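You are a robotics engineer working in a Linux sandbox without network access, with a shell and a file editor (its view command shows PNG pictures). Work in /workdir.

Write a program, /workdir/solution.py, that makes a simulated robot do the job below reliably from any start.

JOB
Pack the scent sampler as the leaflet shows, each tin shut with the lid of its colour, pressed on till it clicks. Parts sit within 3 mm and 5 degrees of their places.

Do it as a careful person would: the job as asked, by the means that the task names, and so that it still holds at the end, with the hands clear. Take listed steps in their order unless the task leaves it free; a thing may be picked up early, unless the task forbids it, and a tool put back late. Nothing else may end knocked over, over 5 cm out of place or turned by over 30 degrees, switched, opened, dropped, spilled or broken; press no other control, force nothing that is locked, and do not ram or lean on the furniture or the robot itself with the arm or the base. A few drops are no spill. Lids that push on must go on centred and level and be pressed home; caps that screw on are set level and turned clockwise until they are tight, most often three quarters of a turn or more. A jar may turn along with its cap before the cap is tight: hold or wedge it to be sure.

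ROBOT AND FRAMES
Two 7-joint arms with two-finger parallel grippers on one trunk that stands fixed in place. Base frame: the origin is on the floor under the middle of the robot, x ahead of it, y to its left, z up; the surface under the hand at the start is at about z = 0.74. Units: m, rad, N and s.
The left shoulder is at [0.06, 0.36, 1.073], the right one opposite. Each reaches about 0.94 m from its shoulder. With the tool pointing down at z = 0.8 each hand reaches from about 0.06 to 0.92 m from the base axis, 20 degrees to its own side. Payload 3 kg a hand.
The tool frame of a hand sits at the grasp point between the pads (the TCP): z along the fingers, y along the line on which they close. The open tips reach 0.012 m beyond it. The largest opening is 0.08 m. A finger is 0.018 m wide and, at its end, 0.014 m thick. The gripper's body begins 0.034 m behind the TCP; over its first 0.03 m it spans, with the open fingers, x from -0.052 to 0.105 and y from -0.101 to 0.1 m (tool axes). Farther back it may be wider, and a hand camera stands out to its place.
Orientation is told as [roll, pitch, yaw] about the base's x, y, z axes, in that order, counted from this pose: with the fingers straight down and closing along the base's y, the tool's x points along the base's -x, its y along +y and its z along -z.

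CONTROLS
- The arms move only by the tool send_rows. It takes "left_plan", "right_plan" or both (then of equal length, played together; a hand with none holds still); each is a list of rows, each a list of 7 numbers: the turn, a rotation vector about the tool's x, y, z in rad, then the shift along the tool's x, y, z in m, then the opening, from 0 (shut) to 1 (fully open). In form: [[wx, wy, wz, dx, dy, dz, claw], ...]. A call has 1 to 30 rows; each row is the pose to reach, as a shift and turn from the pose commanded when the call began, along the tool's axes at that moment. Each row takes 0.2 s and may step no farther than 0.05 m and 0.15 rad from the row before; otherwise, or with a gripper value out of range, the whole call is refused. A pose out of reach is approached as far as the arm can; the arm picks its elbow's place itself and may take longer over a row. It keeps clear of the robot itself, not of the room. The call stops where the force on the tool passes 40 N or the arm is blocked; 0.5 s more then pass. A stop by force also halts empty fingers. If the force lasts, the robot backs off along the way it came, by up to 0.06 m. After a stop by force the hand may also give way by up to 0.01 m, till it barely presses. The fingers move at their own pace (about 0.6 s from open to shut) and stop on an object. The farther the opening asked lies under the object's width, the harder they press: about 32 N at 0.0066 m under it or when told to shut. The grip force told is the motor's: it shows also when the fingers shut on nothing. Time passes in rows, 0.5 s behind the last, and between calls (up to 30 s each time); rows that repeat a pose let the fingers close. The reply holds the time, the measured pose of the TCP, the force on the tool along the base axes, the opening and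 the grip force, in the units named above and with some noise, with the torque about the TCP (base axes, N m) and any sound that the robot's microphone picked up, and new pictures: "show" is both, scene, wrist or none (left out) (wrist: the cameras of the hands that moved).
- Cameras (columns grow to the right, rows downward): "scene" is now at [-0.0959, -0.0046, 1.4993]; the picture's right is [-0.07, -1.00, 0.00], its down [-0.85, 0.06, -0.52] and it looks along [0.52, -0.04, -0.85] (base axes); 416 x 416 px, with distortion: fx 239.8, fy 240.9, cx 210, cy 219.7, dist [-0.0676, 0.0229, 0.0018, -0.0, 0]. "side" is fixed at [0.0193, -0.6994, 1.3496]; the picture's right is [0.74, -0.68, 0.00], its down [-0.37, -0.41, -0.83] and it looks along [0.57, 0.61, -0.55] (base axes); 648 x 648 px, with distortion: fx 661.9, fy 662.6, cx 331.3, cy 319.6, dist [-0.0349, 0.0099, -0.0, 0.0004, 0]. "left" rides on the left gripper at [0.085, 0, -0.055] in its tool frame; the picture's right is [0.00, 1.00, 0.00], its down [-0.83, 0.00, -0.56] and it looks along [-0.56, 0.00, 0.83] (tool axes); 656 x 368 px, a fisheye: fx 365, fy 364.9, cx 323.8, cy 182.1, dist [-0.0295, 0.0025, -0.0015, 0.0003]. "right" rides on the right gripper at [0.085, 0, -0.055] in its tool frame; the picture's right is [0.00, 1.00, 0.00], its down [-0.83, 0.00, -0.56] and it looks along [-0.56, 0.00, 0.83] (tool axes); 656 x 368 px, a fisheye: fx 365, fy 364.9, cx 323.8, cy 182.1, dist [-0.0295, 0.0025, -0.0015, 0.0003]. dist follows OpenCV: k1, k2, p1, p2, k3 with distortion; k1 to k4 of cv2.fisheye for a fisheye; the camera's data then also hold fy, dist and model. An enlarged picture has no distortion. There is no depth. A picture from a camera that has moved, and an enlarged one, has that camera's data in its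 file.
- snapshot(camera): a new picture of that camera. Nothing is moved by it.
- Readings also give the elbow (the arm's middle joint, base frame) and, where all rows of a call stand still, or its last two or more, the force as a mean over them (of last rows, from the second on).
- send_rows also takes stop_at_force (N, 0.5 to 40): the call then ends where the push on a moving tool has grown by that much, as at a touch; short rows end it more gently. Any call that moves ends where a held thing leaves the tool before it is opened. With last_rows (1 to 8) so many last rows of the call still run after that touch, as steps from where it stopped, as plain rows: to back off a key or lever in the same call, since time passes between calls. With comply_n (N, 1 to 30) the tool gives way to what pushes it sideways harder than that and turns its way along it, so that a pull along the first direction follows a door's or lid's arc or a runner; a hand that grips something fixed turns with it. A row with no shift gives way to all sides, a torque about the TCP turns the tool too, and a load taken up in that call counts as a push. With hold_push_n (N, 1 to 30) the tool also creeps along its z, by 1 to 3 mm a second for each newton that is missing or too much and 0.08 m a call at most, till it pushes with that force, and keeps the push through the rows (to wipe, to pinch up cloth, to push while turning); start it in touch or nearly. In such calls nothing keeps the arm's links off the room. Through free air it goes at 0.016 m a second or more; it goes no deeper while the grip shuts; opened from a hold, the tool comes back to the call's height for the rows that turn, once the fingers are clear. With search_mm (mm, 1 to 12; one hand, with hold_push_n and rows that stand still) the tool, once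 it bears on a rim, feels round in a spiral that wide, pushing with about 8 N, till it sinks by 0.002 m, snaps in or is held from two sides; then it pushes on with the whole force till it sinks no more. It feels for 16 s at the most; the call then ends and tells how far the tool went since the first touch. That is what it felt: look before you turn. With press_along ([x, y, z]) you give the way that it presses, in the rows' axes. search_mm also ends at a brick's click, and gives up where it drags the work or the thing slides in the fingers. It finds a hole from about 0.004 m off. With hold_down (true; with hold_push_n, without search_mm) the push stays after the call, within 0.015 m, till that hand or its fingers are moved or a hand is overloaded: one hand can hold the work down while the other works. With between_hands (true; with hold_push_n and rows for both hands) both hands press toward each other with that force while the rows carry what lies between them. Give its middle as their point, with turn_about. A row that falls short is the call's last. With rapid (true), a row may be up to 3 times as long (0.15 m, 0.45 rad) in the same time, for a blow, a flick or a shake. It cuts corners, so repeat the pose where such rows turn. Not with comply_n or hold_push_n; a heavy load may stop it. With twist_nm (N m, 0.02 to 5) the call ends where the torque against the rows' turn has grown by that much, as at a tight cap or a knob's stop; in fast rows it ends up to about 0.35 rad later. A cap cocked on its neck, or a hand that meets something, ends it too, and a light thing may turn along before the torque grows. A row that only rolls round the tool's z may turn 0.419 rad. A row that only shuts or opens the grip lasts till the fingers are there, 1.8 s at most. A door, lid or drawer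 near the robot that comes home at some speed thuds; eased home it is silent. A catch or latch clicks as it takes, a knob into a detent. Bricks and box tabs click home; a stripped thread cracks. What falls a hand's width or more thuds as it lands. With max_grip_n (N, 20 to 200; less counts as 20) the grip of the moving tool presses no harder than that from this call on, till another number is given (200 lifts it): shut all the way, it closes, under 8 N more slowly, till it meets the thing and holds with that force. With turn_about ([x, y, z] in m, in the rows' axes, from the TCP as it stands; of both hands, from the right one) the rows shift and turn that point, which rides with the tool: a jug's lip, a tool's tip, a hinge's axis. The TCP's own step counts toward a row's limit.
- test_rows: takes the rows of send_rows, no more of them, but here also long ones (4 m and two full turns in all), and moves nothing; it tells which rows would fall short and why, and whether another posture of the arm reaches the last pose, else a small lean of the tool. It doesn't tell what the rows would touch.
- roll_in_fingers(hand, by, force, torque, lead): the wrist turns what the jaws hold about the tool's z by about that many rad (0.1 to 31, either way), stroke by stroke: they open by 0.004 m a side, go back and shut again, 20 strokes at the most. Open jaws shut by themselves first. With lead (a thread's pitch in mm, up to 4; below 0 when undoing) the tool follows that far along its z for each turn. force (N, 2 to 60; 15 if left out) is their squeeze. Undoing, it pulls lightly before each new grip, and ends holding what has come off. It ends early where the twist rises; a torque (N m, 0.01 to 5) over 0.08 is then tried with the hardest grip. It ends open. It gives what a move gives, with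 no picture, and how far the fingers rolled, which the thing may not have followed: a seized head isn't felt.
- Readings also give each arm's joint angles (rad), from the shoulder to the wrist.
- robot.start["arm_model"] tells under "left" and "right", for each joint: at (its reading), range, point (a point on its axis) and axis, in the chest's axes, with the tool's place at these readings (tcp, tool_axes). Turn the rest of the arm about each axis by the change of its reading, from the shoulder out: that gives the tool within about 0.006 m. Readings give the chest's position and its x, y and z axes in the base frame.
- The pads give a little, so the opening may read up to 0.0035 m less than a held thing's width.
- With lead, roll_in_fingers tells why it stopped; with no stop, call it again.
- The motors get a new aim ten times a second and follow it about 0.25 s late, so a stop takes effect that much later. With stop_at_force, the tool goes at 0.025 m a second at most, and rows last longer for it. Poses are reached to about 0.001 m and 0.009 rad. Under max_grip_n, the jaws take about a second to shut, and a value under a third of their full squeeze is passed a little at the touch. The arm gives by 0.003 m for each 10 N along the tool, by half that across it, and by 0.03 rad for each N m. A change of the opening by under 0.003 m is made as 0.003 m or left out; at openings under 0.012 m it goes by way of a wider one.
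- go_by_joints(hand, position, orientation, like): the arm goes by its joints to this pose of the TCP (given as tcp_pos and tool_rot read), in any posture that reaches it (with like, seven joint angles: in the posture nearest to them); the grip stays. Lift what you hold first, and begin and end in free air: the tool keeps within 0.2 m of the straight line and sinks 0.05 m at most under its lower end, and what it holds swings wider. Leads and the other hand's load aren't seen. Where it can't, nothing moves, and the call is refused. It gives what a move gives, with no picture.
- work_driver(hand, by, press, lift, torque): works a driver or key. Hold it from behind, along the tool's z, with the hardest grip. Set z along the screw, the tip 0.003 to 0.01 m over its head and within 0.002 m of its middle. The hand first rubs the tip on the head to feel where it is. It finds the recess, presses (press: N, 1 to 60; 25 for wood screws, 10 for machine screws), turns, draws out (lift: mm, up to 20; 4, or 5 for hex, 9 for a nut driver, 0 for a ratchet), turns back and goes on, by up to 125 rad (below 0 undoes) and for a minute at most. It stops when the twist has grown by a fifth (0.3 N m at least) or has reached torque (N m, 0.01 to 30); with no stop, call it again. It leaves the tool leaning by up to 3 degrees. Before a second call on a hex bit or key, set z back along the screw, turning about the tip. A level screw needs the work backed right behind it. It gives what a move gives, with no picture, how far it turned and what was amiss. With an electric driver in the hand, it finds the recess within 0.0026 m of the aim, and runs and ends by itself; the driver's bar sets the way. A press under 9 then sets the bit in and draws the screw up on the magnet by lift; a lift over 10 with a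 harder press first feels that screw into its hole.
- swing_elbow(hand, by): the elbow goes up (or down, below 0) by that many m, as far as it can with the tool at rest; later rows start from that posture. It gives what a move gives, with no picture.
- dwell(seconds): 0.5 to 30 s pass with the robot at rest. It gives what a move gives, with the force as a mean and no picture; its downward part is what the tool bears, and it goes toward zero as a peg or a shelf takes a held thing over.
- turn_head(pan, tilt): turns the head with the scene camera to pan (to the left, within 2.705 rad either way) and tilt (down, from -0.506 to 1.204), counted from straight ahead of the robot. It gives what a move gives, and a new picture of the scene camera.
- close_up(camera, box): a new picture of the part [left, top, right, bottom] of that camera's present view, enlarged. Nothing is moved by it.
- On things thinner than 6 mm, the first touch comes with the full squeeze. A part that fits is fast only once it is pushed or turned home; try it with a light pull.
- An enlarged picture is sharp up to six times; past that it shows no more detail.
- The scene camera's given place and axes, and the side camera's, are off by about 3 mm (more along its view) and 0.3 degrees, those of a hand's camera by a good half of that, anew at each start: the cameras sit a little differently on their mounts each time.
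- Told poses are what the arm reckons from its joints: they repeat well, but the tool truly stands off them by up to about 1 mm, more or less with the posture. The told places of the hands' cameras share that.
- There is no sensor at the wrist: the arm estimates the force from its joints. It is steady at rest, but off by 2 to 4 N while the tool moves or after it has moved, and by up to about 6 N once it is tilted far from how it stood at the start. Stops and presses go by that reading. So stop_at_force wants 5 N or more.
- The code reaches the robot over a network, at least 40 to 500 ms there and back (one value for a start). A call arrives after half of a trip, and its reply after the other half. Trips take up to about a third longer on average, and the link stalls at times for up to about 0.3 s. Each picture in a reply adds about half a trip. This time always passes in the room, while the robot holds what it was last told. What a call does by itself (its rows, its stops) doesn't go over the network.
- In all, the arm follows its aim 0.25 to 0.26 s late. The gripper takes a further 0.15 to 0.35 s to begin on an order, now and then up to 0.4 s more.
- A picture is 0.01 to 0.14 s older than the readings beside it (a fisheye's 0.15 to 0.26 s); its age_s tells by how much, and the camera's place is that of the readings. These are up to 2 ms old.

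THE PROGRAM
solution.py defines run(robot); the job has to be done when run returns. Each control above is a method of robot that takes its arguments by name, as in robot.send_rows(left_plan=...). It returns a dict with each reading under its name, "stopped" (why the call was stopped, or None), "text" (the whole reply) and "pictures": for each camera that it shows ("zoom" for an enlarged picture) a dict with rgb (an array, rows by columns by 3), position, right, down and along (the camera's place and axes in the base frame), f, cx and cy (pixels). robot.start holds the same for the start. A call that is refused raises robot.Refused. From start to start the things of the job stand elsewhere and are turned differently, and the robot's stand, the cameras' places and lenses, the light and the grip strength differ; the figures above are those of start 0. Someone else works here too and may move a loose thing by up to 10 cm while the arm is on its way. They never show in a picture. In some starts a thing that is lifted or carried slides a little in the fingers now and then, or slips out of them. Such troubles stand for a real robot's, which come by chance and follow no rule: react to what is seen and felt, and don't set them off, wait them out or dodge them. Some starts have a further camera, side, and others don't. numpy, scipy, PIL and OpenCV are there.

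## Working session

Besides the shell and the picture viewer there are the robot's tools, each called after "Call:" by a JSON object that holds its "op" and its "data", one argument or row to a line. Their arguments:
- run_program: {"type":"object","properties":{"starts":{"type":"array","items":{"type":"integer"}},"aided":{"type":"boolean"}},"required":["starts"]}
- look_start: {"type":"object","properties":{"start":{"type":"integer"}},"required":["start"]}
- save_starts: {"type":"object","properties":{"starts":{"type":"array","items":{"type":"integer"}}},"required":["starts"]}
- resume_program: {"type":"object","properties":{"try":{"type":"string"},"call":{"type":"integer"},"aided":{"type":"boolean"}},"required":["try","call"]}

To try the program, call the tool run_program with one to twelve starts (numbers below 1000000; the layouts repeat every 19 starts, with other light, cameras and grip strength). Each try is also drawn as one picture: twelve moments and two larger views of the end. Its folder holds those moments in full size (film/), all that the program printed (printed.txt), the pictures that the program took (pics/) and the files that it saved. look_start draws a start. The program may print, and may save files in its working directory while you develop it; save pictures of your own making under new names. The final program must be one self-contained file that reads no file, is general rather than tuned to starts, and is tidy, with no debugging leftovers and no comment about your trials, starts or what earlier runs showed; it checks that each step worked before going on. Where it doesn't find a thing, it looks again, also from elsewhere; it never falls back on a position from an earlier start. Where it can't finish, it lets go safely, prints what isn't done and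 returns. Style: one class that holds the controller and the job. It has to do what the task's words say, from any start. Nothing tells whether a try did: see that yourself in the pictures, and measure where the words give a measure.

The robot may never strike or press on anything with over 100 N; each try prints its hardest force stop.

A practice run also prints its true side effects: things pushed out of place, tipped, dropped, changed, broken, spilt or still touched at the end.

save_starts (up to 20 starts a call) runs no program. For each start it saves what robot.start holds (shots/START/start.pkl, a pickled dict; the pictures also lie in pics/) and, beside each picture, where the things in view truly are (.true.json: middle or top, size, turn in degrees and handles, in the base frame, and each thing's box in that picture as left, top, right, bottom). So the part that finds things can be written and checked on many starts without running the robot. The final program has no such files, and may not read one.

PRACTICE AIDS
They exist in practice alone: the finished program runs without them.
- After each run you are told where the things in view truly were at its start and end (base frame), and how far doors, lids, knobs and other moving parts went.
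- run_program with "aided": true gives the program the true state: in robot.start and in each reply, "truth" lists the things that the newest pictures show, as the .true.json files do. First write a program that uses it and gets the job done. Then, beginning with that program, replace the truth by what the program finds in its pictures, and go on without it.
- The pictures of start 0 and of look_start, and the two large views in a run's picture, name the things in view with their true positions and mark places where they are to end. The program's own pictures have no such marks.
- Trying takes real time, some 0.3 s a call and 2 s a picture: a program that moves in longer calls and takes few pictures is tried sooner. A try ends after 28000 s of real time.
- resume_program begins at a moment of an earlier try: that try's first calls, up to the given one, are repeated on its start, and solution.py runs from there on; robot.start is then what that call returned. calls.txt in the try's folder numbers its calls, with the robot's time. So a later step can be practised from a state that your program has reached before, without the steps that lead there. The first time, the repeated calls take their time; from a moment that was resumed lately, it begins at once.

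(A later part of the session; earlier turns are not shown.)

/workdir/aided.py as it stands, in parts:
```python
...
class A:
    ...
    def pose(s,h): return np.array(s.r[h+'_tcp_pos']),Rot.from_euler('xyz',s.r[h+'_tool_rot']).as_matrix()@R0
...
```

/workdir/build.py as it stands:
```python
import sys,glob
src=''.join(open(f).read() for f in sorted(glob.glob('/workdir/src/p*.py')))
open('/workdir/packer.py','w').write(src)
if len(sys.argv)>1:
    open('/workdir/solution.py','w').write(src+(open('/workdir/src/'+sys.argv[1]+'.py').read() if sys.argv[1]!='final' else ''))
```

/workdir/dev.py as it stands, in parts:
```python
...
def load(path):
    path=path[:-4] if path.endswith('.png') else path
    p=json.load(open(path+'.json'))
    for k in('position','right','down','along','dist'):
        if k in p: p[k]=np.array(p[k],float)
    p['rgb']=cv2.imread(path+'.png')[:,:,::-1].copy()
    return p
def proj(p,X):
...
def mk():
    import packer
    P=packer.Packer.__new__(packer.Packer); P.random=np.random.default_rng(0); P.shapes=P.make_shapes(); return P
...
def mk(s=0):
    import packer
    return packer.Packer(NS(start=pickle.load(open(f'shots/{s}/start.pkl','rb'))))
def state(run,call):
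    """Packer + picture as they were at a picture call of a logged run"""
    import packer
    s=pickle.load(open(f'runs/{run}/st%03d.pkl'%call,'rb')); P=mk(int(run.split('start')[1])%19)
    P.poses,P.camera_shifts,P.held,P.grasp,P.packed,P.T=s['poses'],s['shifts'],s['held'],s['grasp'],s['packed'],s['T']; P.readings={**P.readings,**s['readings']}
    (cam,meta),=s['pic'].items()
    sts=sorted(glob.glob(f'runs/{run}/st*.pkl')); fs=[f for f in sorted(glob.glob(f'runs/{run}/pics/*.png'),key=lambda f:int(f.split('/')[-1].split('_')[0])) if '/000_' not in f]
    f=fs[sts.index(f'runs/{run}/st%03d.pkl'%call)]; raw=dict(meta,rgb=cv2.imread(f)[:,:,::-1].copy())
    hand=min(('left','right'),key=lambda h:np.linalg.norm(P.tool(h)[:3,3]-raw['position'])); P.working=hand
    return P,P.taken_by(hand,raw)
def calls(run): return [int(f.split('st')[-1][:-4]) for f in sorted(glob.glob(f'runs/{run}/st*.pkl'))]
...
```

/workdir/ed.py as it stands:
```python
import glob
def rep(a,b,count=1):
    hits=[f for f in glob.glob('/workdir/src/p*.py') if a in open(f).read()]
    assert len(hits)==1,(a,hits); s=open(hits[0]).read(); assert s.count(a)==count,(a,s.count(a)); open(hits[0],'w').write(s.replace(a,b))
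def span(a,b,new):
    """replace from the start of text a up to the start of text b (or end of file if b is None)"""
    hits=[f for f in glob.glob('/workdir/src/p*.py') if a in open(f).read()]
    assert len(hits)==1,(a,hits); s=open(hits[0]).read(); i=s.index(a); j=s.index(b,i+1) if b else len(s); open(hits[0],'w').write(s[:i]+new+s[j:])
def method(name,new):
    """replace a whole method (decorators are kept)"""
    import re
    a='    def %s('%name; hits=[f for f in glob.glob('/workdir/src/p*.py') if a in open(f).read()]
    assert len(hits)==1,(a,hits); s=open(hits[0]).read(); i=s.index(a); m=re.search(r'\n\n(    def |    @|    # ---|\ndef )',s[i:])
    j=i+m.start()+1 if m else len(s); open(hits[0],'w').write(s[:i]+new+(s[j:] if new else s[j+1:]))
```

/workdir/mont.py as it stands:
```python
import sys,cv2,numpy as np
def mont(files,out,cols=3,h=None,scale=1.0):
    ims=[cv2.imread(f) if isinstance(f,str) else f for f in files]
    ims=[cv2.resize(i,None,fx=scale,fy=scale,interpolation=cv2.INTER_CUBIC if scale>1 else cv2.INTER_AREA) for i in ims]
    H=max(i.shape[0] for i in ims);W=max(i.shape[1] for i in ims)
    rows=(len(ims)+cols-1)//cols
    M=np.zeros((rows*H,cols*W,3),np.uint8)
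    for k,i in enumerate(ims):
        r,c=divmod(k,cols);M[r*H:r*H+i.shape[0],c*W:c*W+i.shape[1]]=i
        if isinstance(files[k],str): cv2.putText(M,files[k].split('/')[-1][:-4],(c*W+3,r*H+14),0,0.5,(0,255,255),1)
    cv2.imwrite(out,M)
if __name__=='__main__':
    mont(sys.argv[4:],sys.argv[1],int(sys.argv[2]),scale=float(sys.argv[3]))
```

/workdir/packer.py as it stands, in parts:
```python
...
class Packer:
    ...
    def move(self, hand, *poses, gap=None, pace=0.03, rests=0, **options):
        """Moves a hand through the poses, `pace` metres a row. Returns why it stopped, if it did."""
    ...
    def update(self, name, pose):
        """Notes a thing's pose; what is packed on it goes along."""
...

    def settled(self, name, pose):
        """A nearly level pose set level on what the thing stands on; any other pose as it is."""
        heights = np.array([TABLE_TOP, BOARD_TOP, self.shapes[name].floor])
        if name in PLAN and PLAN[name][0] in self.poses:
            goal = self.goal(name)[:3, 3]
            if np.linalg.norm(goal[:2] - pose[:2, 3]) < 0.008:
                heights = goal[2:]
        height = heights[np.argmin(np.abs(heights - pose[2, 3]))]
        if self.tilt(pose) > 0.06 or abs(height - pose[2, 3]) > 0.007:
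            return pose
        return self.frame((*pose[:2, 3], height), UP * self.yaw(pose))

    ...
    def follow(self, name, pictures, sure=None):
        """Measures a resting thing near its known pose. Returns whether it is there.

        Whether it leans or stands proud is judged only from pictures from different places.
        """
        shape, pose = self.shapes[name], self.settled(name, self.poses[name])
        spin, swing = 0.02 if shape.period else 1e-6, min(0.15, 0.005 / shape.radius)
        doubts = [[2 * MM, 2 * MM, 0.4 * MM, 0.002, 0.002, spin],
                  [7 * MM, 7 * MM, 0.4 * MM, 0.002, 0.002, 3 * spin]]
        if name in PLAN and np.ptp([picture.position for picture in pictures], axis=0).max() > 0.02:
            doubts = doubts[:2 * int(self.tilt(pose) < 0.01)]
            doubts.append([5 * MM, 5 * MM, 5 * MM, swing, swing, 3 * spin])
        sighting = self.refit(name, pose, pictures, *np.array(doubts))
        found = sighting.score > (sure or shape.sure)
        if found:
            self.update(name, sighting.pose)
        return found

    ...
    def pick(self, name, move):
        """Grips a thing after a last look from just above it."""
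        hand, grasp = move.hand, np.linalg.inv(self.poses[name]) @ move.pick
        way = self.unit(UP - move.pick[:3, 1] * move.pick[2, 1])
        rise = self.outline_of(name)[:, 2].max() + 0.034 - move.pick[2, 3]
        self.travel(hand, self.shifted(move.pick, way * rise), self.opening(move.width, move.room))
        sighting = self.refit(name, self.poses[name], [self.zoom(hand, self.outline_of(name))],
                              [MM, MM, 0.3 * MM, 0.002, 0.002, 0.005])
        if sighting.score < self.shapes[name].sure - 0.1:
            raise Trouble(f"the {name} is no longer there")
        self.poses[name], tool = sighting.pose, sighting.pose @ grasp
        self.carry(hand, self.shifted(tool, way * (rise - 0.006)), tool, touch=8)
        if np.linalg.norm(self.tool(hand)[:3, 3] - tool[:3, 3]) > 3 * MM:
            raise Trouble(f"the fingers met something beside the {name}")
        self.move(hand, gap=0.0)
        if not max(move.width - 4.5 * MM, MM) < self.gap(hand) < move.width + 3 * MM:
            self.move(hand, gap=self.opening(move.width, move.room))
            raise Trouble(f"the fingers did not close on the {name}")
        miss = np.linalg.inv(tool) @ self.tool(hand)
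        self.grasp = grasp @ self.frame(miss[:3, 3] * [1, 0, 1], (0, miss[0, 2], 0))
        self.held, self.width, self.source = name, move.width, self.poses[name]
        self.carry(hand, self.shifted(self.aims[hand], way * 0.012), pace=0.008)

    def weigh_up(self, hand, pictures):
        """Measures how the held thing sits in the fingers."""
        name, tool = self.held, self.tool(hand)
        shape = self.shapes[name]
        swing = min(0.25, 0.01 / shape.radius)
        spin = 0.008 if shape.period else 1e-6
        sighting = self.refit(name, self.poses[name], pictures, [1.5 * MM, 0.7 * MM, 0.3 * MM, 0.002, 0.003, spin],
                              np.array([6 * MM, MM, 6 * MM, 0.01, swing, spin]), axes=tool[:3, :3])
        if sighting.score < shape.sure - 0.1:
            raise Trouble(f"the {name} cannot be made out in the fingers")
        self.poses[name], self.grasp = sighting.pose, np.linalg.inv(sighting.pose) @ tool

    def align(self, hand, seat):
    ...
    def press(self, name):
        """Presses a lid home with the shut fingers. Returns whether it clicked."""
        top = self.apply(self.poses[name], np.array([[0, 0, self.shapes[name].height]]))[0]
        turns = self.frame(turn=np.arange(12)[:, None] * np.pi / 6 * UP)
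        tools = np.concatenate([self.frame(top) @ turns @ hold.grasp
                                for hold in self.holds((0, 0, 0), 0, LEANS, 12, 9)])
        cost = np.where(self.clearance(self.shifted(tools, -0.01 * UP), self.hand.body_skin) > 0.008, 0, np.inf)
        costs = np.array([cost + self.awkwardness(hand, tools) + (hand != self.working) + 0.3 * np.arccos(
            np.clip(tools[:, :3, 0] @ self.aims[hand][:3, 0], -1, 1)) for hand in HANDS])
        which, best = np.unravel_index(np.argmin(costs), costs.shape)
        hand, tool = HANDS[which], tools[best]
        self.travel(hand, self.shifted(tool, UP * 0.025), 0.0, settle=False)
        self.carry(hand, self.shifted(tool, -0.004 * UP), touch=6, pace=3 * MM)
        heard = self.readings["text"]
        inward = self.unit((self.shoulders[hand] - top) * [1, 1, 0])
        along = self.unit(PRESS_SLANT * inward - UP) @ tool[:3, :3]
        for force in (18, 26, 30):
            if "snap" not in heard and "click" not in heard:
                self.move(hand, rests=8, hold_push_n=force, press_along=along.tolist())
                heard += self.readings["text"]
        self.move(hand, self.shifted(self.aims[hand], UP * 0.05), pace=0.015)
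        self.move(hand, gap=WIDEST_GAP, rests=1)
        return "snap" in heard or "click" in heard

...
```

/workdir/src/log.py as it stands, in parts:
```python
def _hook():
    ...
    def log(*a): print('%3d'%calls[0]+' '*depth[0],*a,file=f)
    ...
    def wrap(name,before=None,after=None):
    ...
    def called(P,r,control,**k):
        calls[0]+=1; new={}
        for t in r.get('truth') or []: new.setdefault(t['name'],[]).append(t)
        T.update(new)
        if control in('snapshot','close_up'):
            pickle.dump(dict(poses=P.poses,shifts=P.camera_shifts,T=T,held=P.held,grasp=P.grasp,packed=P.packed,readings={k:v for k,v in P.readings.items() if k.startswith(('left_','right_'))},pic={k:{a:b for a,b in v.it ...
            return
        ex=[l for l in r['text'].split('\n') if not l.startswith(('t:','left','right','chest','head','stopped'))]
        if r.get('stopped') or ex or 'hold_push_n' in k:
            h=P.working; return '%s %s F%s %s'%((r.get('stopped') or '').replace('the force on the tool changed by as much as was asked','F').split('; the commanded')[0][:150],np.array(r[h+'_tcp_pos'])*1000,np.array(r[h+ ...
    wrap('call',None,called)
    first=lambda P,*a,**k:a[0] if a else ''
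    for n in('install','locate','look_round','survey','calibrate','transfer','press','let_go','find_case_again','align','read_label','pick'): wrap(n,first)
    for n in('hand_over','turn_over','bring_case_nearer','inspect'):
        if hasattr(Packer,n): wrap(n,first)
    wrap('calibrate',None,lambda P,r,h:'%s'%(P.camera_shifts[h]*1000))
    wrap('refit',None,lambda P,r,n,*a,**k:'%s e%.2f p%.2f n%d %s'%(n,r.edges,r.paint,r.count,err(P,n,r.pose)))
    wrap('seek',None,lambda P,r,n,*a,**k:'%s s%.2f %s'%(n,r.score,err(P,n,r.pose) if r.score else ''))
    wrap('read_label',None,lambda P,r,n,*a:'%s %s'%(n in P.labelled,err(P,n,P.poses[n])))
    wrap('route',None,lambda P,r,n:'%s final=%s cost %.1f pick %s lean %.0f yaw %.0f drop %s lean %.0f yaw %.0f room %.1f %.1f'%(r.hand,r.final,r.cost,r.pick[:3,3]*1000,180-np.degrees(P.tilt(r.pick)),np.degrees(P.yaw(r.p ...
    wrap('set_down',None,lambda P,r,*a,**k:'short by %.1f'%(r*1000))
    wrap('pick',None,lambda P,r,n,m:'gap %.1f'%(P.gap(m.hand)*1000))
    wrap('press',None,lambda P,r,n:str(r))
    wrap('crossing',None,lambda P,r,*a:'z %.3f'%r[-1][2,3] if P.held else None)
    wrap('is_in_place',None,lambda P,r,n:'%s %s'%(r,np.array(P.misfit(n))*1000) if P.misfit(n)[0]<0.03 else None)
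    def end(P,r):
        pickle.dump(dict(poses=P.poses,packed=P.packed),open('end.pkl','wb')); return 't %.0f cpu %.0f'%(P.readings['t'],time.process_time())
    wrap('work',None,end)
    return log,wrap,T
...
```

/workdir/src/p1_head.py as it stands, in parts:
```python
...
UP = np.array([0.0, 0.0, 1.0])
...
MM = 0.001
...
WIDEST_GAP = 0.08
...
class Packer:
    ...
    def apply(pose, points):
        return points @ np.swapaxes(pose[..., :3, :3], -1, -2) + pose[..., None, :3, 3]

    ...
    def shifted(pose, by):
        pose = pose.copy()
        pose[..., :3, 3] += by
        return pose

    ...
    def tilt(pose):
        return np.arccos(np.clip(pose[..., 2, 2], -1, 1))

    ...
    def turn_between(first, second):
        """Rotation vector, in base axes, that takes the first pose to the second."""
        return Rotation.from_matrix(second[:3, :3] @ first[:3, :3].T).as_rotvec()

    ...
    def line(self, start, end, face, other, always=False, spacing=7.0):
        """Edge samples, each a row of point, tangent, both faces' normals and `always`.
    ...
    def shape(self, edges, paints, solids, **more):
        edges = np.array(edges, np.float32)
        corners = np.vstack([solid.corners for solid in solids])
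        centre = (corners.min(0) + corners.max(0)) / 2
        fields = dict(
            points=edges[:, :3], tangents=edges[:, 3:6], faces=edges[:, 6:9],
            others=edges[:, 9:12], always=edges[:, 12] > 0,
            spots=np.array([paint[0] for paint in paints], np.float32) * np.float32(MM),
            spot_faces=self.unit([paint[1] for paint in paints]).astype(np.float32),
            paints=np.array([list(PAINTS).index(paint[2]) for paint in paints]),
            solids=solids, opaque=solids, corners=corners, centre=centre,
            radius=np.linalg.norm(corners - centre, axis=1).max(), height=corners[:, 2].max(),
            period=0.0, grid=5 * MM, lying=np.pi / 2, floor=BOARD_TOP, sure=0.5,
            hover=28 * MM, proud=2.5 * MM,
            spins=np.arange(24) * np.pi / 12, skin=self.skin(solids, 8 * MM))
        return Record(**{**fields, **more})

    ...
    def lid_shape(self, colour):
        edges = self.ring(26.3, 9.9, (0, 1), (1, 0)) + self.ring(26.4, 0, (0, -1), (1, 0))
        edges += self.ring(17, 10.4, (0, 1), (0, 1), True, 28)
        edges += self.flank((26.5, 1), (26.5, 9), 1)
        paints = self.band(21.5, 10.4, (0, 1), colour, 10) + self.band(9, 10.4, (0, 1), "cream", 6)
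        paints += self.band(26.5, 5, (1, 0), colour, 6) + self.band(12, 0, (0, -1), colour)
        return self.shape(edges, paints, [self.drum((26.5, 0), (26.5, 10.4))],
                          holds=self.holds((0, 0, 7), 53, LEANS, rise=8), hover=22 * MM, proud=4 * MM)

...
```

View /workdir/runs/014_start26/film.png

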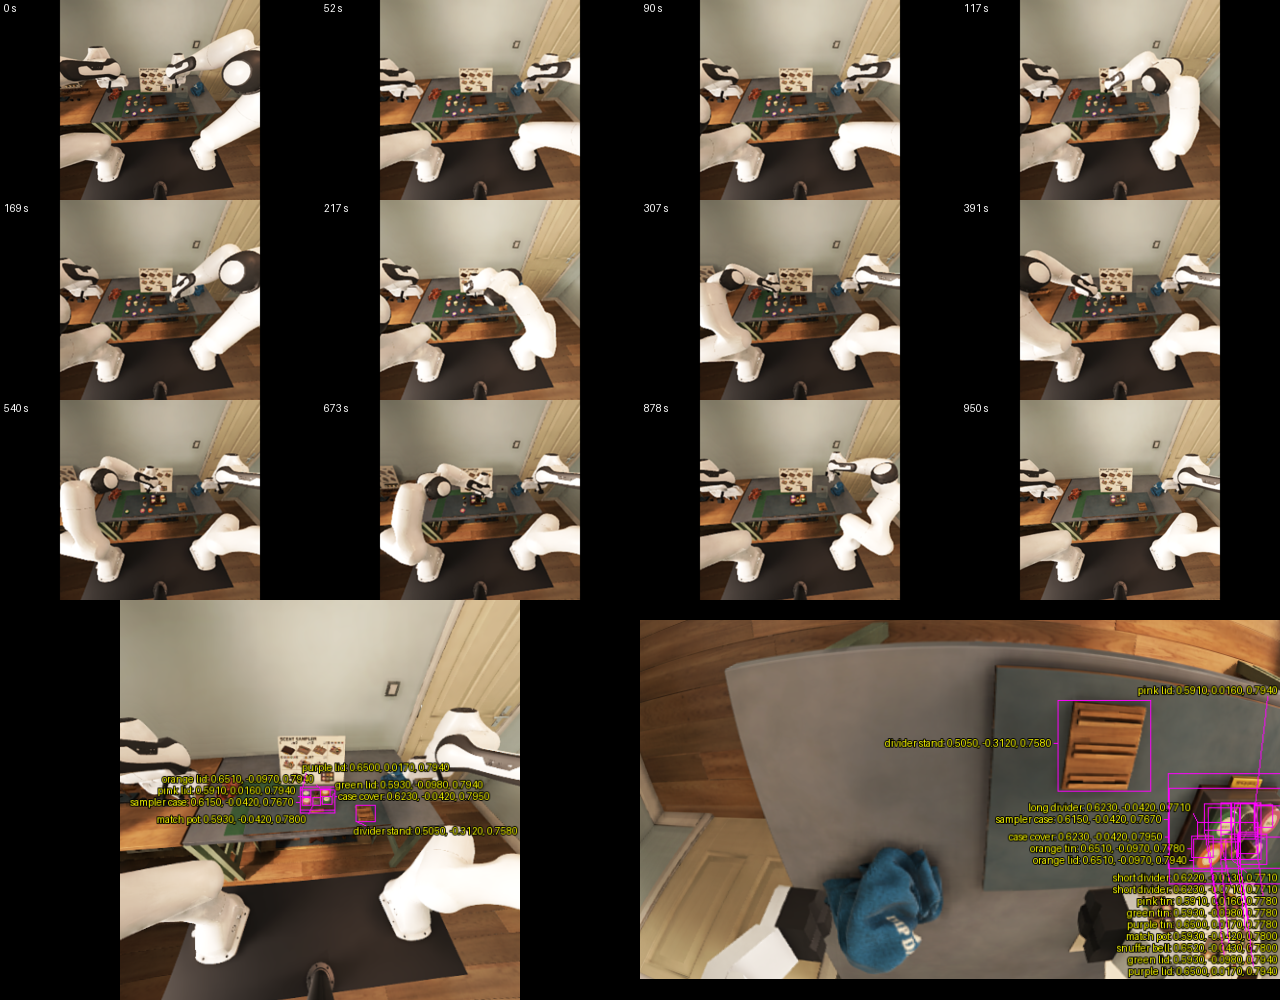

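```bash
cd /workdir; cat > tr.py <<'E'
"""tr.py run name... : truth changes over the calls"""
from dev import *
import sys
run=sys.argv[1]; last={}
for c in calls(run):
    T=pickle.load(open(f'runs/{run}/st%03d.pkl'%c,'rb'))['T']
    for n in T:
        if any(k in n for k in sys.argv[2:]):
            v=[(*[round(x*1000) for x in t['centre']],round(t['yaw']),t['tilt']) for t in T[n]]
            if last.get(n,(0,0))[1]!=v: last[n]=(last.get(n,('',))[0]+' %d:%s'%(c,str(v).replace(' ','').strip('[]')),v)
for n in last: print(n,last[n][0])
E
python tr.py 014_start26 tin; grep -v "crossing\|  locate\|transfer\|align r\|align l" runs/014_start26/log.txt | awk '$1>297' | cut -c1-135 | grep -v "refit case e0.[6-9]"
```

```text
pink tin  2:(588,303,770,-90,0) 192:(593,15,847,-91,0) 198:(592,16,778,-90,0) 310:(592,16,778,-89,0) 318:(591,17,778,-89,0) 384:(591,16,778,-89,0)
green tin  2:(588,218,770,-90,0) 169:(594,-100,847,-90,0) 170:(594,-100,846,-90,0) 175:(594,-100,778,-90,0) 283:(593,-98,778,-90,0)
orange tin  2:(678,303,770,-90,0) 146:(653,-99,846,-89,0) 152:(653,-98,778,-90,0) 256:(651,-97,778,-90,0)
purple tin  2:(704,206,770,120,0) 123:(655,15,848,-90,0) 129:(652,16,778,-89,0) 228:(650,17,778,-89,0)
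299    refit pink lid e0.82 p0.87 n66 [529.6 186.2 759.3] y5.0 t0.0 |err [ 0.6 -0.8  2.3] y94 t0
302   pick gap 52.0
305    refit pink lid e0.83 p0.94 n65 [590.1  15.2 864.7] y1.9 t0.5 |err [0.1 0.2 2.7] y94 t0
305    refit pink tin e0.81 p0.90 n104 [592.4  16.  778.3] y-89.1 t0.0 |err [0.4 0.  0.3] y1 t0
307   call stopped in row 10 (left hand): F [593.1  16.2 806.6] F[-0.8  0.2  1.8] []
307   set_down short by 3.5
311  refit case e0.56 p0.96 n154 [614.7 -41.8 767.1] y-89.8 t0.0 |err [-0.3  0.2  0.1] y0 t0
311  refit pink lid e0.74 p0.98 n132 [592.9  14.9 795.6] y0.9 t0.0 |err [ 0.9 -1.1 -0.4] y95 t0
311  is_in_place True [1.  0.6 0.5]
311  press pink lid
313   call stopped in row 11 (left hand): F [593.4  14.8 812.7] F[0.4 1.7 4.4] []
314   call  [592.8  15.  811.1] F[ 0.1  0.5 16.6] ['heard: snap']
316  press True
316 install match pot
322   refit match pot e0.80 p0.51 n102 [568.7 111.8 773.4] y-1.4 t0.0 |err [-0.3 -0.2  1.4] y-58 t0
322   route left final=True cost 0.6 pick [568.7 111.8 789.4] lean 0 yaw -46 drop [593.7 -41.9 796.1] lean 0 yaw -45 room 19.5 2.0
322   pick match pot
325    refit match pot e0.87 p0.50 n50 [569.  111.8 773.9] y-1.5 t0.0 |err [-0.  -0.2  1.9] y-58 t0
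328   pick gap 43.7
331    refit match pot e0.82 p0.41 n44 [593.6 -42.6 850.2] y0.5 t0.3 |err [ 0.6 -0.6  2.2] y-59 t0
333   call stopped in row 13 (left hand): F [593.7 -41.6 797.2] F[-0.3  1.6  1.5] []
333   set_down short by 2.4
337  refit case e0.59 p0.79 n147 [614.  -43.  766.9] y-89.9 t0.0 |err [-1.  -1.  -0.1] y0 t0
337  refit match pot e0.73 p0.39 n106 [593.6 -42.8 780.2] y0.5 t0.0 |err [ 0.6 -0.8  0.2] y-59 t0
337  is_in_place True [0.7 0.3 0.3]
337 install snuffer bell
343   refit snuffer bell e0.83 p0.80 n94 [678.2 127.9 772.9] y1.0 t0.0 |err [ 0.2 -0.1  0.9] y91 t0
343   route left final=True cost 0.0 pick [678.2 127.9 792.9] lean 0 yaw -44 drop [651.  -42.9 799.9] lean 0 yaw -45 room 24.4 5.7
343   pick snuffer bell
346    refit snuffer bell e0.85 p0.92 n47 [678.  127.9 773.1] y1.0 t0.0 |err [-0.  -0.1  1.1] y91 t0
349   pick gap 11.5
352    refit snuffer bell e0.77 p0.91 n34 [650.7 -43.6 850.7] y0.2 t0.2 |err [ 0.7 -0.6  1.7] y91 t1
354   call stopped in row 13 (left hand): F [652.5 -42.1 800.9] F[0.2 1.8 2.4] []
354   set_down short by 1.0
358  refit case e0.58 p0.72 n104 [614.4 -43.2 767.3] y-90.2 t0.0 |err [-0.6 -1.2  0.3] y-0 t0
358  refit snuffer bell e0.69 p0.52 n94 [651.9 -43.7 780.5] y-0.3 t0.0 |err [-0.1 -1.7  0.5] y91 t0
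358  is_in_place True [0.6 0.2 0.4]
358 install cover
367   refit cover e0.62 p0.99 n402 [ 740.3 -362.3  784.4] y163.9 t0.1 |err [ 0.3  0.7 -2.6] y-0 t0
367   route right final=True cost 0.3 pick [ 740.3 -362.3  813.9] lean 0 yaw -39 drop [622.4 -43.2 825.3] lean 0 yaw 67 room 37.8 12.3
367   pick cover
371    refit cover e0.69 p0.99 n111 [ 740.5 -362.6  784.7] y163.9 t0.1 |err [ 0.5  0.4 -2.3] y-0 t0
374   pick gap 23.9
378    refit cover e0.61 p0.98 n67 [623.7 -41.6 892.7] y-90.8 t1.5 |err [ 0.7  1.4 -1.3] y-1 t1
378    refit case e0.52 p0.85 n248 [615.5 -43.2 766.7] y-89.7 t0.0 |err [ 0.5 -1.2 -0.3] y0 t0
381   call stopped in row 13 (right hand): F [621.6 -44.5 825.7] F[-0.5  4.2 -1.5] []
381   set_down short by 1.3
385  refit case e0.51 p0.84 n237 [615.7 -42.9 766.8] y-90.1 t0.0 |err [ 0.7 -0.9 -0.2] y-0 t0
385  refit cover e0.35 p0.69 n310 [622.6 -41.9 794.7] y-90.2 t0.1 |err [-0.4  0.1 -0.3] y-0 t0
391   refit cover e0.65 p0.71 n343 [623.  -42.3 792.2] y-89.6 t0.1 |err [-0.  -0.3 -2.8] y0 t0
391  refit case e0.55 p0.52 n320 [615.4 -42.3 766.5] y-90.0 t0.0 |err [ 0.4 -0.3 -0.5] y-0 t0
391  is_in_place True [0.4 2.8 7. ]
391 let_go 
394 work t 950 cpu 76
```

```bash
cd /workdir; python - <<'E'
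from ed import *
rep('''    def settled(self, name, pose):
        """A nearly level pose set level on what the thing stands on; any other pose as it is."""''','''    def settled(self, name, pose, slack=7 * MM):
        """A pose set level on what the thing stands on if it is within `slack` of that."""''')
rep('''        if self.tilt(pose) > 0.06 or abs(height - pose[2, 3]) > 0.007:''','''        if self.tilt(pose) > 12 * slack or abs(height - pose[2, 3]) > slack:''')
rep('''        doubts = [[2 * MM, 2 * MM, 0.4 * MM, 0.002, 0.002, spin],
                  [7 * MM, 7 * MM, 0.4 * MM, 0.002, 0.002, 3 * spin]]''','''        doubts = [[2 * MM, 2 * MM, 0.6 * MM, 0.002, 0.002, spin],
                  [7 * MM, 7 * MM, 0.6 * MM, 0.002, 0.002, 3 * spin]]''')
rep('''        if found:
            self.update(name, sighting.pose)''','''        if found:
            self.update(name, self.settled(name, sighting.pose, 3 * MM))''')
rep('''        self.poses[name], tool = sighting.pose, sighting.pose @ grasp
''','''        self.poses[name] = self.settled(name, sighting.pose, 3 * MM)
        tool = self.poses[name] @ grasp
''')
rep('''        self.poses[name], self.grasp = sighting.pose, np.linalg.inv(sighting.pose) @ tool
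''','''        sunk = self.poses[name][2, 3] - sighting.pose[2, 3]
        self.poses[name] = self.shifted(sighting.pose, UP * sunk * (abs(sunk) < 2.5 * MM))
        self.grasp = np.linalg.inv(self.poses[name]) @ tool
''')
rep('proud=2.5 * MM','proud=4 * MM')
rep(', hover=22 * MM, proud=4 * MM)',', hover=22 * MM, proud=4.5 * MM)')
rep('''        self.move(hand, self.shifted(self.aims[hand], UP * 0.05), pace=0.015)
        self.move(hand, gap=WIDEST_GAP, rests=1)''','''        eased = self.shifted(self.aims[hand], -0.012 * tool[:3, :3] @ along)
        self.move(hand, eased, pace=3 * MM)
        self.move(hand, self.shifted(eased, UP * 0.06), gap=WIDEST_GAP, rests=1)''')
s=open('src/log.py').read()
s=s.replace("""    wrap('set_down',None,lambda P,r,*a,**k:'short by %.1f'%(r*1000))""","""    wrap('set_down',None,lambda P,r,h,t:'short by %.1f off %s turn %s'%(r*1000,(P.tool(h)-t)[:2,3]*1000,np.degrees(P.turn_between(t,P.tool(h)))))""")
s=s.replace("    for n in('install','locate',","    for n in('install',").replace("'transfer','press'","'press'").replace("'align','read_label','pick'):","):").replace("    wrap('crossing',None,lambda P,r,*a:'z %.3f'%r[-1][2,3] if P.held else None)\n","")
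s=s.replace("        if r.get('stopped') or ex or","        if (r.get('stopped') and 'as was asked' not in r['stopped']) or ex or")
open('src/log.py','w').write(s)
E
python build.py log
```

```text
(no output)
```

Call:
{"op": "run_program", "data": {
  "starts": [20,21,22,25],
  "aided": true
}}

```text
start 20: the program ran to its end; ended at 930 s after 492 calls; force stops 0; side effects: none; picture: runs/015_start20/film.png
truly, at the start (base frame, m): sampler case middle [0.571, -0.076, 0.767], turned -180.0 degrees; long divider middle [0.543, -0.312, 0.769], turned -90.0 degrees; short divider middle [0.463, -0.312, 0.769], turned -90.0 degrees; short divider middle [0.503, -0.312, 0.769], turned -90.0 degrees; pink tin middle [0.588, 0.303, 0.77], turned -90.0 degrees; green tin middle [0.588, 0.218, 0.77], turned -90.0 degrees; orange tin middle [0.694, 0.305, 0.77], turned 134.0 degrees; purple tin middle [0.691, 0.218, 0.77], turned -94.0 degrees; match pot middle [0.62, 0.117, 0.772], turned -88.0 degrees; snuffer bell middle [0.711, 0.111, 0.772], turned 176.0 degrees; case cover middle [0.733, -0.387, 0.785], turned 102.0 degrees; pink lid middle [0.526, 0.138, 0.757], turned -90.0 degrees; green lid middle [0.483, 0.308, 0.757], turned -90.0 degrees; orange lid middle [0.523, 0.054, 0.757], turned 156.0 degrees; purple lid middle [0.483, 0.223, 0.757], turned -90.0 degrees; divider stand middle [0.503, -0.312, 0.758], turned -90.0 degrees
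truly, at the end (base frame, m): sampler case middle [0.57, -0.076, 0.767], turned -180.0 degrees; long divider middle [0.57, -0.084, 0.771], turned -180.0 degrees; short divider middle [0.541, -0.084, 0.771], turned -89.0 degrees; short divider middle [0.599, -0.096, 0.784], turned 90.0 degrees; pink tin middle [0.588, 0.303, 0.77], turned -90.0 degrees; green tin middle [0.588, 0.218, 0.77], turned -90.0 degrees; orange tin middle [0.694, 0.305, 0.77], turned 134.0 degrees; purple tin middle [0.686, 0.208, 0.77], turned -85.0 degrees; match pot middle [0.62, 0.117, 0.772], turned -88.0 degrees; snuffer bell middle [0.711, 0.111, 0.772], turned 176.0 degrees; case cover middle [0.733, -0.387, 0.785], turned 102.0 degrees; pink lid middle [0.526, 0.138, 0.757], turned -90.0 degrees; green lid middle [0.483, 0.308, 0.757], turned -90.0 degrees; orange lid middle [0.523, 0.054, 0.757], turned 156.0 degrees; purple lid middle [0.483, 0.223, 0.757], turned -90.0 degrees; divider stand middle [0.501, -0.312, 0.758], turned -90.0 degrees
Trying again: the purple tin does not go into its place
Trying again: the purple tin does not go into its place
Trying again: the purple tin does not go into its place
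Trying again: the purple tin slipped out
Trying again: the purple tin does not go into its place
Trying again: the purple tin does not go into its place
Trying again: the purple tin does not go into its place
Trying again: the purple tin does not go into its place
Stopped: the purple tin could not be put in its place. Not done: purple tin, orange tin, green tin, pink tin, purple lid, orange lid, green lid, pink lid, match pot, snuffer bell, cover

start 21: the program ran to its end; ended at 246 s after 101 calls; force stops 0; side effects: none; picture: runs/015_start21/film.png
truly, at the start (base frame, m): sampler case middle [0.665, -0.092, 0.767], turned -90.0 degrees; long divider middle [0.593, -0.362, 0.769], turned -90.0 degrees; short divider middle [0.513, -0.362, 0.769], turned -90.0 degrees; short divider middle [0.553, -0.362, 0.769], turned -90.0 degrees; pink tin middle [0.792, 0.184, 0.77], turned -45.0 degrees; green tin middle [0.668, 0.145, 0.77], turned 16.0 degrees; orange tin middle [0.713, 0.273, 0.77], turned 140.0 degrees; purple tin middle [0.81, 0.271, 0.766], turned -117.0 degrees; match pot middle [0.614, 0.072, 0.772], turned 167.0 degrees; snuffer bell middle [0.704, 0.066, 0.772], turned -57.0 degrees; case cover middle [0.708, -0.372, 0.787], turned -90.0 degrees; pink lid middle [0.533, 0.088, 0.757], turned -90.0 degrees; green lid middle [0.501, 0.262, 0.757], turned -2.0 degrees; orange lid middle [0.501, 0.005, 0.757], turned 24.0 degrees; purple lid middle [0.533, 0.173, 0.757], turned -90.0 degrees; sampler board middle [0.633, -0.092, 0.746], turned -90.0 degrees
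truly, at the end (base frame, m): sampler case middle [0.665, -0.092, 0.767], turned -90.0 degrees; long divider middle [0.593, -0.362, 0.769], turned -90.0 degrees; short divider middle [0.513, -0.362, 0.769], turned -90.0 degrees; short divider middle [0.553, -0.362, 0.769], turned -90.0 degrees; pink tin middle [0.792, 0.184, 0.77], turned -45.0 degrees; green tin middle [0.668, 0.145, 0.77], turned 16.0 degrees; orange tin middle [0.713, 0.273, 0.77], turned 140.0 degrees; purple tin middle [0.81, 0.271, 0.766], turned -117.0 degrees; match pot middle [0.614, 0.072, 0.772], turned 167.0 degrees; snuffer bell middle [0.704, 0.066, 0.772], turned -57.0 degrees; case cover middle [0.708, -0.372, 0.787], turned -90.0 degrees; pink lid middle [0.533, 0.088, 0.757], turned -90.0 degrees; green lid middle [0.501, 0.262, 0.757], turned -2.0 degrees; orange lid middle [0.501, 0.005, 0.757], turned 24.0 degrees; purple lid middle [0.533, 0.173, 0.757], turned -90.0 degrees; divider stand middle [0.553, -0.362, 0.758], turned -90.0 degrees
Trying again: no hand can get at the long divider or its place
Trying again: no hand can get at the long divider or its place
Trying again: no hand can get at the long divider or its place
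Trying again: no hand can get at the long divider or its place
Trying again: no hand can get at the long divider or its place
Trying again: no hand can get at the long divider or its place
Trying again: no hand can get at the long divider or its place
Trying again: no hand can get at the long divider or its place
Stopped: the long divider could not be put in its place. Not done: long divider, first short divider, second short divider, purple tin, orange tin, green tin, pink tin, purple lid, orange lid, green lid, pink lid, match pot, snuffer bell, cover

start 22: the program ran to its end; ended at 273 s after 118 calls; force stops 0; side effects: none; picture: runs/015_start22/film.png
truly, at the start (base frame, m): sampler case middle [0.602, -0.013, 0.767], turned 80.0 degrees; long divider middle [0.497, -0.257, 0.769], turned -90.0 degrees; short divider middle [0.417, -0.257, 0.769], turned -90.0 degrees; short divider middle [0.457, -0.257, 0.769], turned -90.0 degrees; pink tin middle [0.508, 0.359, 0.77], turned -163.0 degrees; green tin middle [0.539, 0.273, 0.77], turned -90.0 degrees; orange tin middle [0.667, 0.343, 0.77], turned -39.0 degrees; purple tin middle [0.65, 0.251, 0.77], turned 77.0 degrees; match pot middle [0.539, 0.183, 0.772], turned -90.0 degrees; snuffer bell middle [0.617, 0.175, 0.772], turned -123.0 degrees; case cover middle [0.612, -0.266, 0.787], turned -90.0 degrees; pink lid middle [0.434, 0.193, 0.757], turned -90.0 degrees; green lid middle [0.419, 0.357, 0.757], turned -46.0 degrees; orange lid middle [0.435, 0.108, 0.757], turned -90.0 degrees; purple lid middle [0.434, 0.278, 0.757], turned -90.0 degrees; sampler leaflet middle [0.854, -0.009, 0.873], turned -87.0 degrees
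truly, at the end (base frame, m): sampler case middle [0.602, -0.013, 0.767], turned 80.0 degrees; long divider middle [0.497, -0.257, 0.769], turned -90.0 degrees; short divider middle [0.417, -0.257, 0.769], turned -90.0 degrees; short divider middle [0.457, -0.257, 0.769], turned -90.0 degrees; pink tin middle [0.508, 0.359, 0.77], turned -163.0 degrees; green tin middle [0.539, 0.273, 0.77], turned -90.0 degrees; orange tin middle [0.667, 0.343, 0.77], turned -39.0 degrees; purple tin middle [0.65, 0.251, 0.77], turned 77.0 degrees; match pot middle [0.539, 0.183, 0.772], turned -90.0 degrees; snuffer bell middle [0.617, 0.175, 0.772], turned -123.0 degrees; case cover middle [0.612, -0.266, 0.787], turned -90.0 degrees; pink lid middle [0.434, 0.193, 0.757], turned -90.0 degrees; green lid middle [0.419, 0.357, 0.757], turned -46.0 degrees; orange lid middle [0.435, 0.108, 0.757], turned -90.0 degrees; purple lid middle [0.434, 0.278, 0.757], turned -90.0 degrees; divider stand middle [0.457, -0.257, 0.758], turned -90.0 degrees
Trying again: no hand can get at the long divider or its place
Trying again: no hand can get at the long divider or its place
Trying again: no hand can get at the long divider or its place
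Trying again: no hand can get at the long divider or its place
Trying again: no hand can get at the long divider or its place
Trying again: no hand can get at the long divider or its place
Trying again: no hand can get at the long divider or its place
Trying again: no hand can get at the long divider or its place
Stopped: the long divider could not be put in its place. Not done: long divider, first short divider, second short divider, purple tin, orange tin, green tin, pink tin, purple lid, orange lid, green lid, pink lid, match pot, snuffer bell, cover

start 25: the program ran to its end; ended at 239 s after 99 calls; force stops 0; side effects: none; picture: runs/015_start25/film.png
truly, at the start (base frame, m): sampler case middle [0.746, -0.177, 0.767], turned -89.0 degrees; long divider middle [0.643, -0.462, 0.769], turned -90.0 degrees; short divider middle [0.563, -0.462, 0.769], turned -90.0 degrees; short divider middle [0.603, -0.462, 0.769], turned -90.0 degrees; pink tin middle [0.688, 0.153, 0.77], turned -90.0 degrees; green tin middle [0.688, 0.068, 0.77], turned -90.0 degrees; orange tin middle [0.816, 0.153, 0.77], turned -44.0 degrees; purple tin middle [0.807, 0.05, 0.77], turned 8.0 degrees; match pot middle [0.688, -0.022, 0.772], turned -90.0 degrees; snuffer bell middle [0.778, -0.022, 0.772], turned -90.0 degrees; case cover middle [0.758, -0.472, 0.787], turned -90.0 degrees; pink lid middle [0.583, -0.012, 0.757], turned -90.0 degrees; green lid middle [0.583, 0.158, 0.757], turned -90.0 degrees; orange lid middle [0.541, -0.093, 0.757], turned -4.0 degrees; purple lid middle [0.607, 0.069, 0.757], turned -26.0 degrees; sampler board middle [0.683, -0.192, 0.746], turned -90.0 degrees
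truly, at the end (base frame, m): sampler case middle [0.746, -0.177, 0.767], turned -89.0 degrees; long divider middle [0.643, -0.462, 0.769], turned -90.0 degrees; short divider middle [0.563, -0.462, 0.769], turned -90.0 degrees; short divider middle [0.603, -0.462, 0.769], turned -90.0 degrees; pink tin middle [0.688, 0.153, 0.77], turned -90.0 degrees; green tin middle [0.688, 0.068, 0.77], turned -90.0 degrees; orange tin middle [0.816, 0.153, 0.77], turned -44.0 degrees; purple tin middle [0.807, 0.05, 0.77], turned 8.0 degrees; match pot middle [0.688, -0.022, 0.772], turned -90.0 degrees; snuffer bell middle [0.778, -0.022, 0.772], turned -90.0 degrees; case cover middle [0.758, -0.472, 0.787], turned -90.0 degrees; pink lid middle [0.583, -0.012, 0.757], turned -90.0 degrees; green lid middle [0.583, 0.158, 0.757], turned -90.0 degrees; orange lid middle [0.541, -0.093, 0.757], turned -4.0 degrees; purple lid middle [0.607, 0.069, 0.757], turned -26.0 degrees; divider stand middle [0.603, -0.462, 0.758], turned -90.0 degrees
Trying again: no hand can get at the long divider or its place
Trying again: no hand can get at the long divider or its place
Trying again: no hand can get at the long divider or its place
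Trying again: no hand can get at the long divider or its place
Trying again: no hand can get at the long divider or its place
Trying again: no hand can get at the long divider or its place
Trying again: no hand can get at the long divider or its place
Trying again: no hand can get at the long divider or its place
Stopped: the long divider could not be put in its place. Not done: long divider, first short divider, second short divider, purple tin, orange tin, green tin, pink tin, purple lid, orange lid, green lid, pink lid, match pot, snuffer bell, cover
```

```bash
cd /workdir; grep "seek" runs/015_start2[125]/log.txt | grep -i "divider" | cut -c6-140 | head -24; awk '$1>30 && $1<130' runs/015_start20/log.txt | cut -c1-140 | grep -v "refit case e0.[6-9]"
```

```text
015_start21/log.txt: 10  seek long divider s0.69 [ 592.2 -359.7  769. ] y90.1 t0.0 |err [-0.8  2.3  0. ] y0 t0
015_start21/log.txt: 10  seek first short divider s0.75 [ 513.  -365.1  769. ] y89.6 t0.0 |err [ 0.  -3.1  0. ] y-0 t0
015_start21/log.txt: 10  seek second short divider s0.63 [ 552.4 -360.   769. ] y89.8 t0.0 |err [-0.6  2.   0. ] y-0 t0
015_start22/log.txt: 10  seek long divider s0.74 [ 494.2 -269.9  769. ] y90.2 t0.0 |err [ -2.8 -12.9   0. ] y0 t0
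015_start22/log.txt: 10  seek first short divider s0.78 [ 454.1 -258.   769. ] y90.1 t0.0 |err [-2.9 -1.   0. ] y0 t0
015_start22/log.txt: 10  seek second short divider s0.75 [ 414.4 -258.3  769. ] y90.3 t0.0 |err [-2.6 -1.3  0. ] y0 t0
015_start25/log.txt: 10  seek long divider s0.74 [ 641.3 -461.9  769. ] y90.1 t0.0 |err [-1.7  0.1  0. ] y0 t0
015_start25/log.txt: 10  seek first short divider s0.69 [ 601.4 -463.2  769. ] y90.1 t0.0 |err [-1.6 -1.2  0. ] y0 t0
015_start25/log.txt: 10  seek second short divider s0.65 [ 561.9 -463.5  769. ] y90.5 t0.0 |err [-1.1 -1.5  0. ] y1 t0
 40  refit case e0.55 p0.53 n417 [568.5 -75.4 766.8] y-179.5 t0.0 |err [-2.5  0.6 -0.2] y0 t0
 50 calibrate [ 2.1 -0.7 -1.8]
 50 install long divider
 53  seek orange tin s0.22 [ 503.6 -296.   770. ] y-4.5 t0.0 |err [-190.4 -601.    -0. ] y-139 t0
 57  refit long divider e0.91 p0.38 n296 [ 542.3 -311.1  769.3] y90.2 t0.1 |err [-0.7  0.9  0.3] y0 t0
 57  route right final=True cost 2.1 pick [ 542.3 -327.6  781.3] lean 12 yaw 90 drop [552.  -83.6 783.3] lean 12 yaw 0 room 1.9 9.7
 59  refit long divider e0.94 p0.26 n120 [ 541.9 -310.8  769.1] y90.2 t0.0 |err [-1.1  1.2  0.1] y0 t0
 62  pick gap 3.3
 66  refit long divider e0.89 p0.25 n80 [566.9 -82.1 840.8] y1.0 t0.3 |err [-0.1  0.9 -0.2] y0 t0
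 68  set_down short by 0.1 off [-0.5 -0.4] turn [-0.2 -0.2 -0.4]
 72  refit long divider e0.94 p0.51 n194 [567.3 -84.  770.9] y0.5 t0.0 |err [-1.7  1.  -0.1] y0 t0
 72  is_in_place False [3.  0.  7.4]
 78  refit long divider e0.89 p0.36 n273 [568.4 -83.9 771.9] y0.5 t0.0 |err [-0.6  1.1  0.9] y1 t0
 78  is_in_place True [0.7 0.  3.7]
 78 install first short divider
 81  seek orange tin s0.12 [ 520.3 -330.7  770. ] y0.3 t0.0 |err [-173.7 -635.7   -0. ] y-134 t0
 85  refit first short divider e0.50 p0.40 n163 [ 501.6 -339.9  769.3] y90.2 t0.0 |err [ -0.4 -27.9   0.3] y0 t0
 85  route right final=True cost 1.8 pick [ 501.6 -357.5  781.3] lean 12 yaw -90 drop [597.8 -65.6 783.3] lean 12 yaw 91 room 2.7 4.6
 89  refit first short divider e0.69 p0.46 n47 [ 501.4 -339.7  769. ] y90.1 t0.0 |err [ -0.6 -27.7  -0. ] y0 t0
 92  pick gap 3.3
 97  refit first short divider e0.78 p0.63 n48 [596.6 -83.4 852.8] y-89.1 t0.2 |err [-1.4 27.6  0.8] y-0 t0
 99  set_down short by 7.3 off [-0.5  0.6] turn [ 0.1 -0.2  0. ]
103  refit first short divider e0.89 p0.74 n46 [598.3 -97.2 845.7] y-89.3 t16.7 |err [-0.7 13.8 -4.3] y1 t11
106  refit first short divider e0.87 p0.61 n46 [597.3 -83.2 841.4] y-89.5 t0.1 |err [-0.7 13.8  0.4] y1 t6
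108  set_down short by 18.1 off [ 0.4 -0.3] turn [ 0.   0.  -0.1]
112  refit first short divider e0.82 p0.83 n46 [597.9 -83.6 841.2] y-89.7 t0.0 |err [-1.1 14.4 -4.8] y0 t1
114  set_down short by 1.7 off [0.  0.2] turn [-0.3 -0.1 -0.4]
118  refit first short divider e0.79 p0.10 n86 [597.8 -81.5 771.3] y-89.5 t0.0 |err [ -1.2  15.5 -12.7] y0 t10
118  is_in_place True [1.6 0.  3.5]
118 install second short divider
125  refit second short divider e0.44 p0.66 n191 [ 460.9 -350.9  769.4] y90.2 t0.0 |err [ -1.1 -38.9   0.4] y0 t0
125  look_round second short divider
128   seek orange tin s0.40 [ 496.  -312.4  770. ] y2.6 t0.0 |err [-198.  -617.4   -0. ] y-131 t0
```

```bash
cd /workdir; cat > t8.py <<'E'
from dev import *
P=mk(0); ims=[]
for cam in('side','scene'):
    p=load('start0/pics/000_'+cam); 
    p=P.robot.start['pictures'][cam]; p={k:(np.array(v) if isinstance(v,list) else v) for k,v in p.items()}
    for h in('right',):
        t=P.tool(h); c=proj(p,P.apply(t,np.array([[0,0,-.05]]))[0]); r=130 if cam=='side' else 50; k=600/(2*r)
        im=cv2.warpAffine(p['rgb'][:,:,::-1],np.array([[k,0,300-k*c[0]],[0,k,300-k*c[1]]]),(600,600),flags=cv2.INTER_CUBIC)
        for s in P.hand.body[:2]:
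            q=(proj(p,P.apply(t,s.corners))-c)*k+300
            for i in range(8):
                for j in range(i):
                    if np.count_nonzero(np.abs(s.corners[i]-s.corners[j])>1e-6)==1: cv2.line(im,tuple(map(int,q[i])),tuple(map(int,q[j])),(0,255,255),1)
        ims.append(im)
mont(ims,'v/a.png',2,scale=1)
E
python build.py; python t8.py
```

```text
(no output)
```

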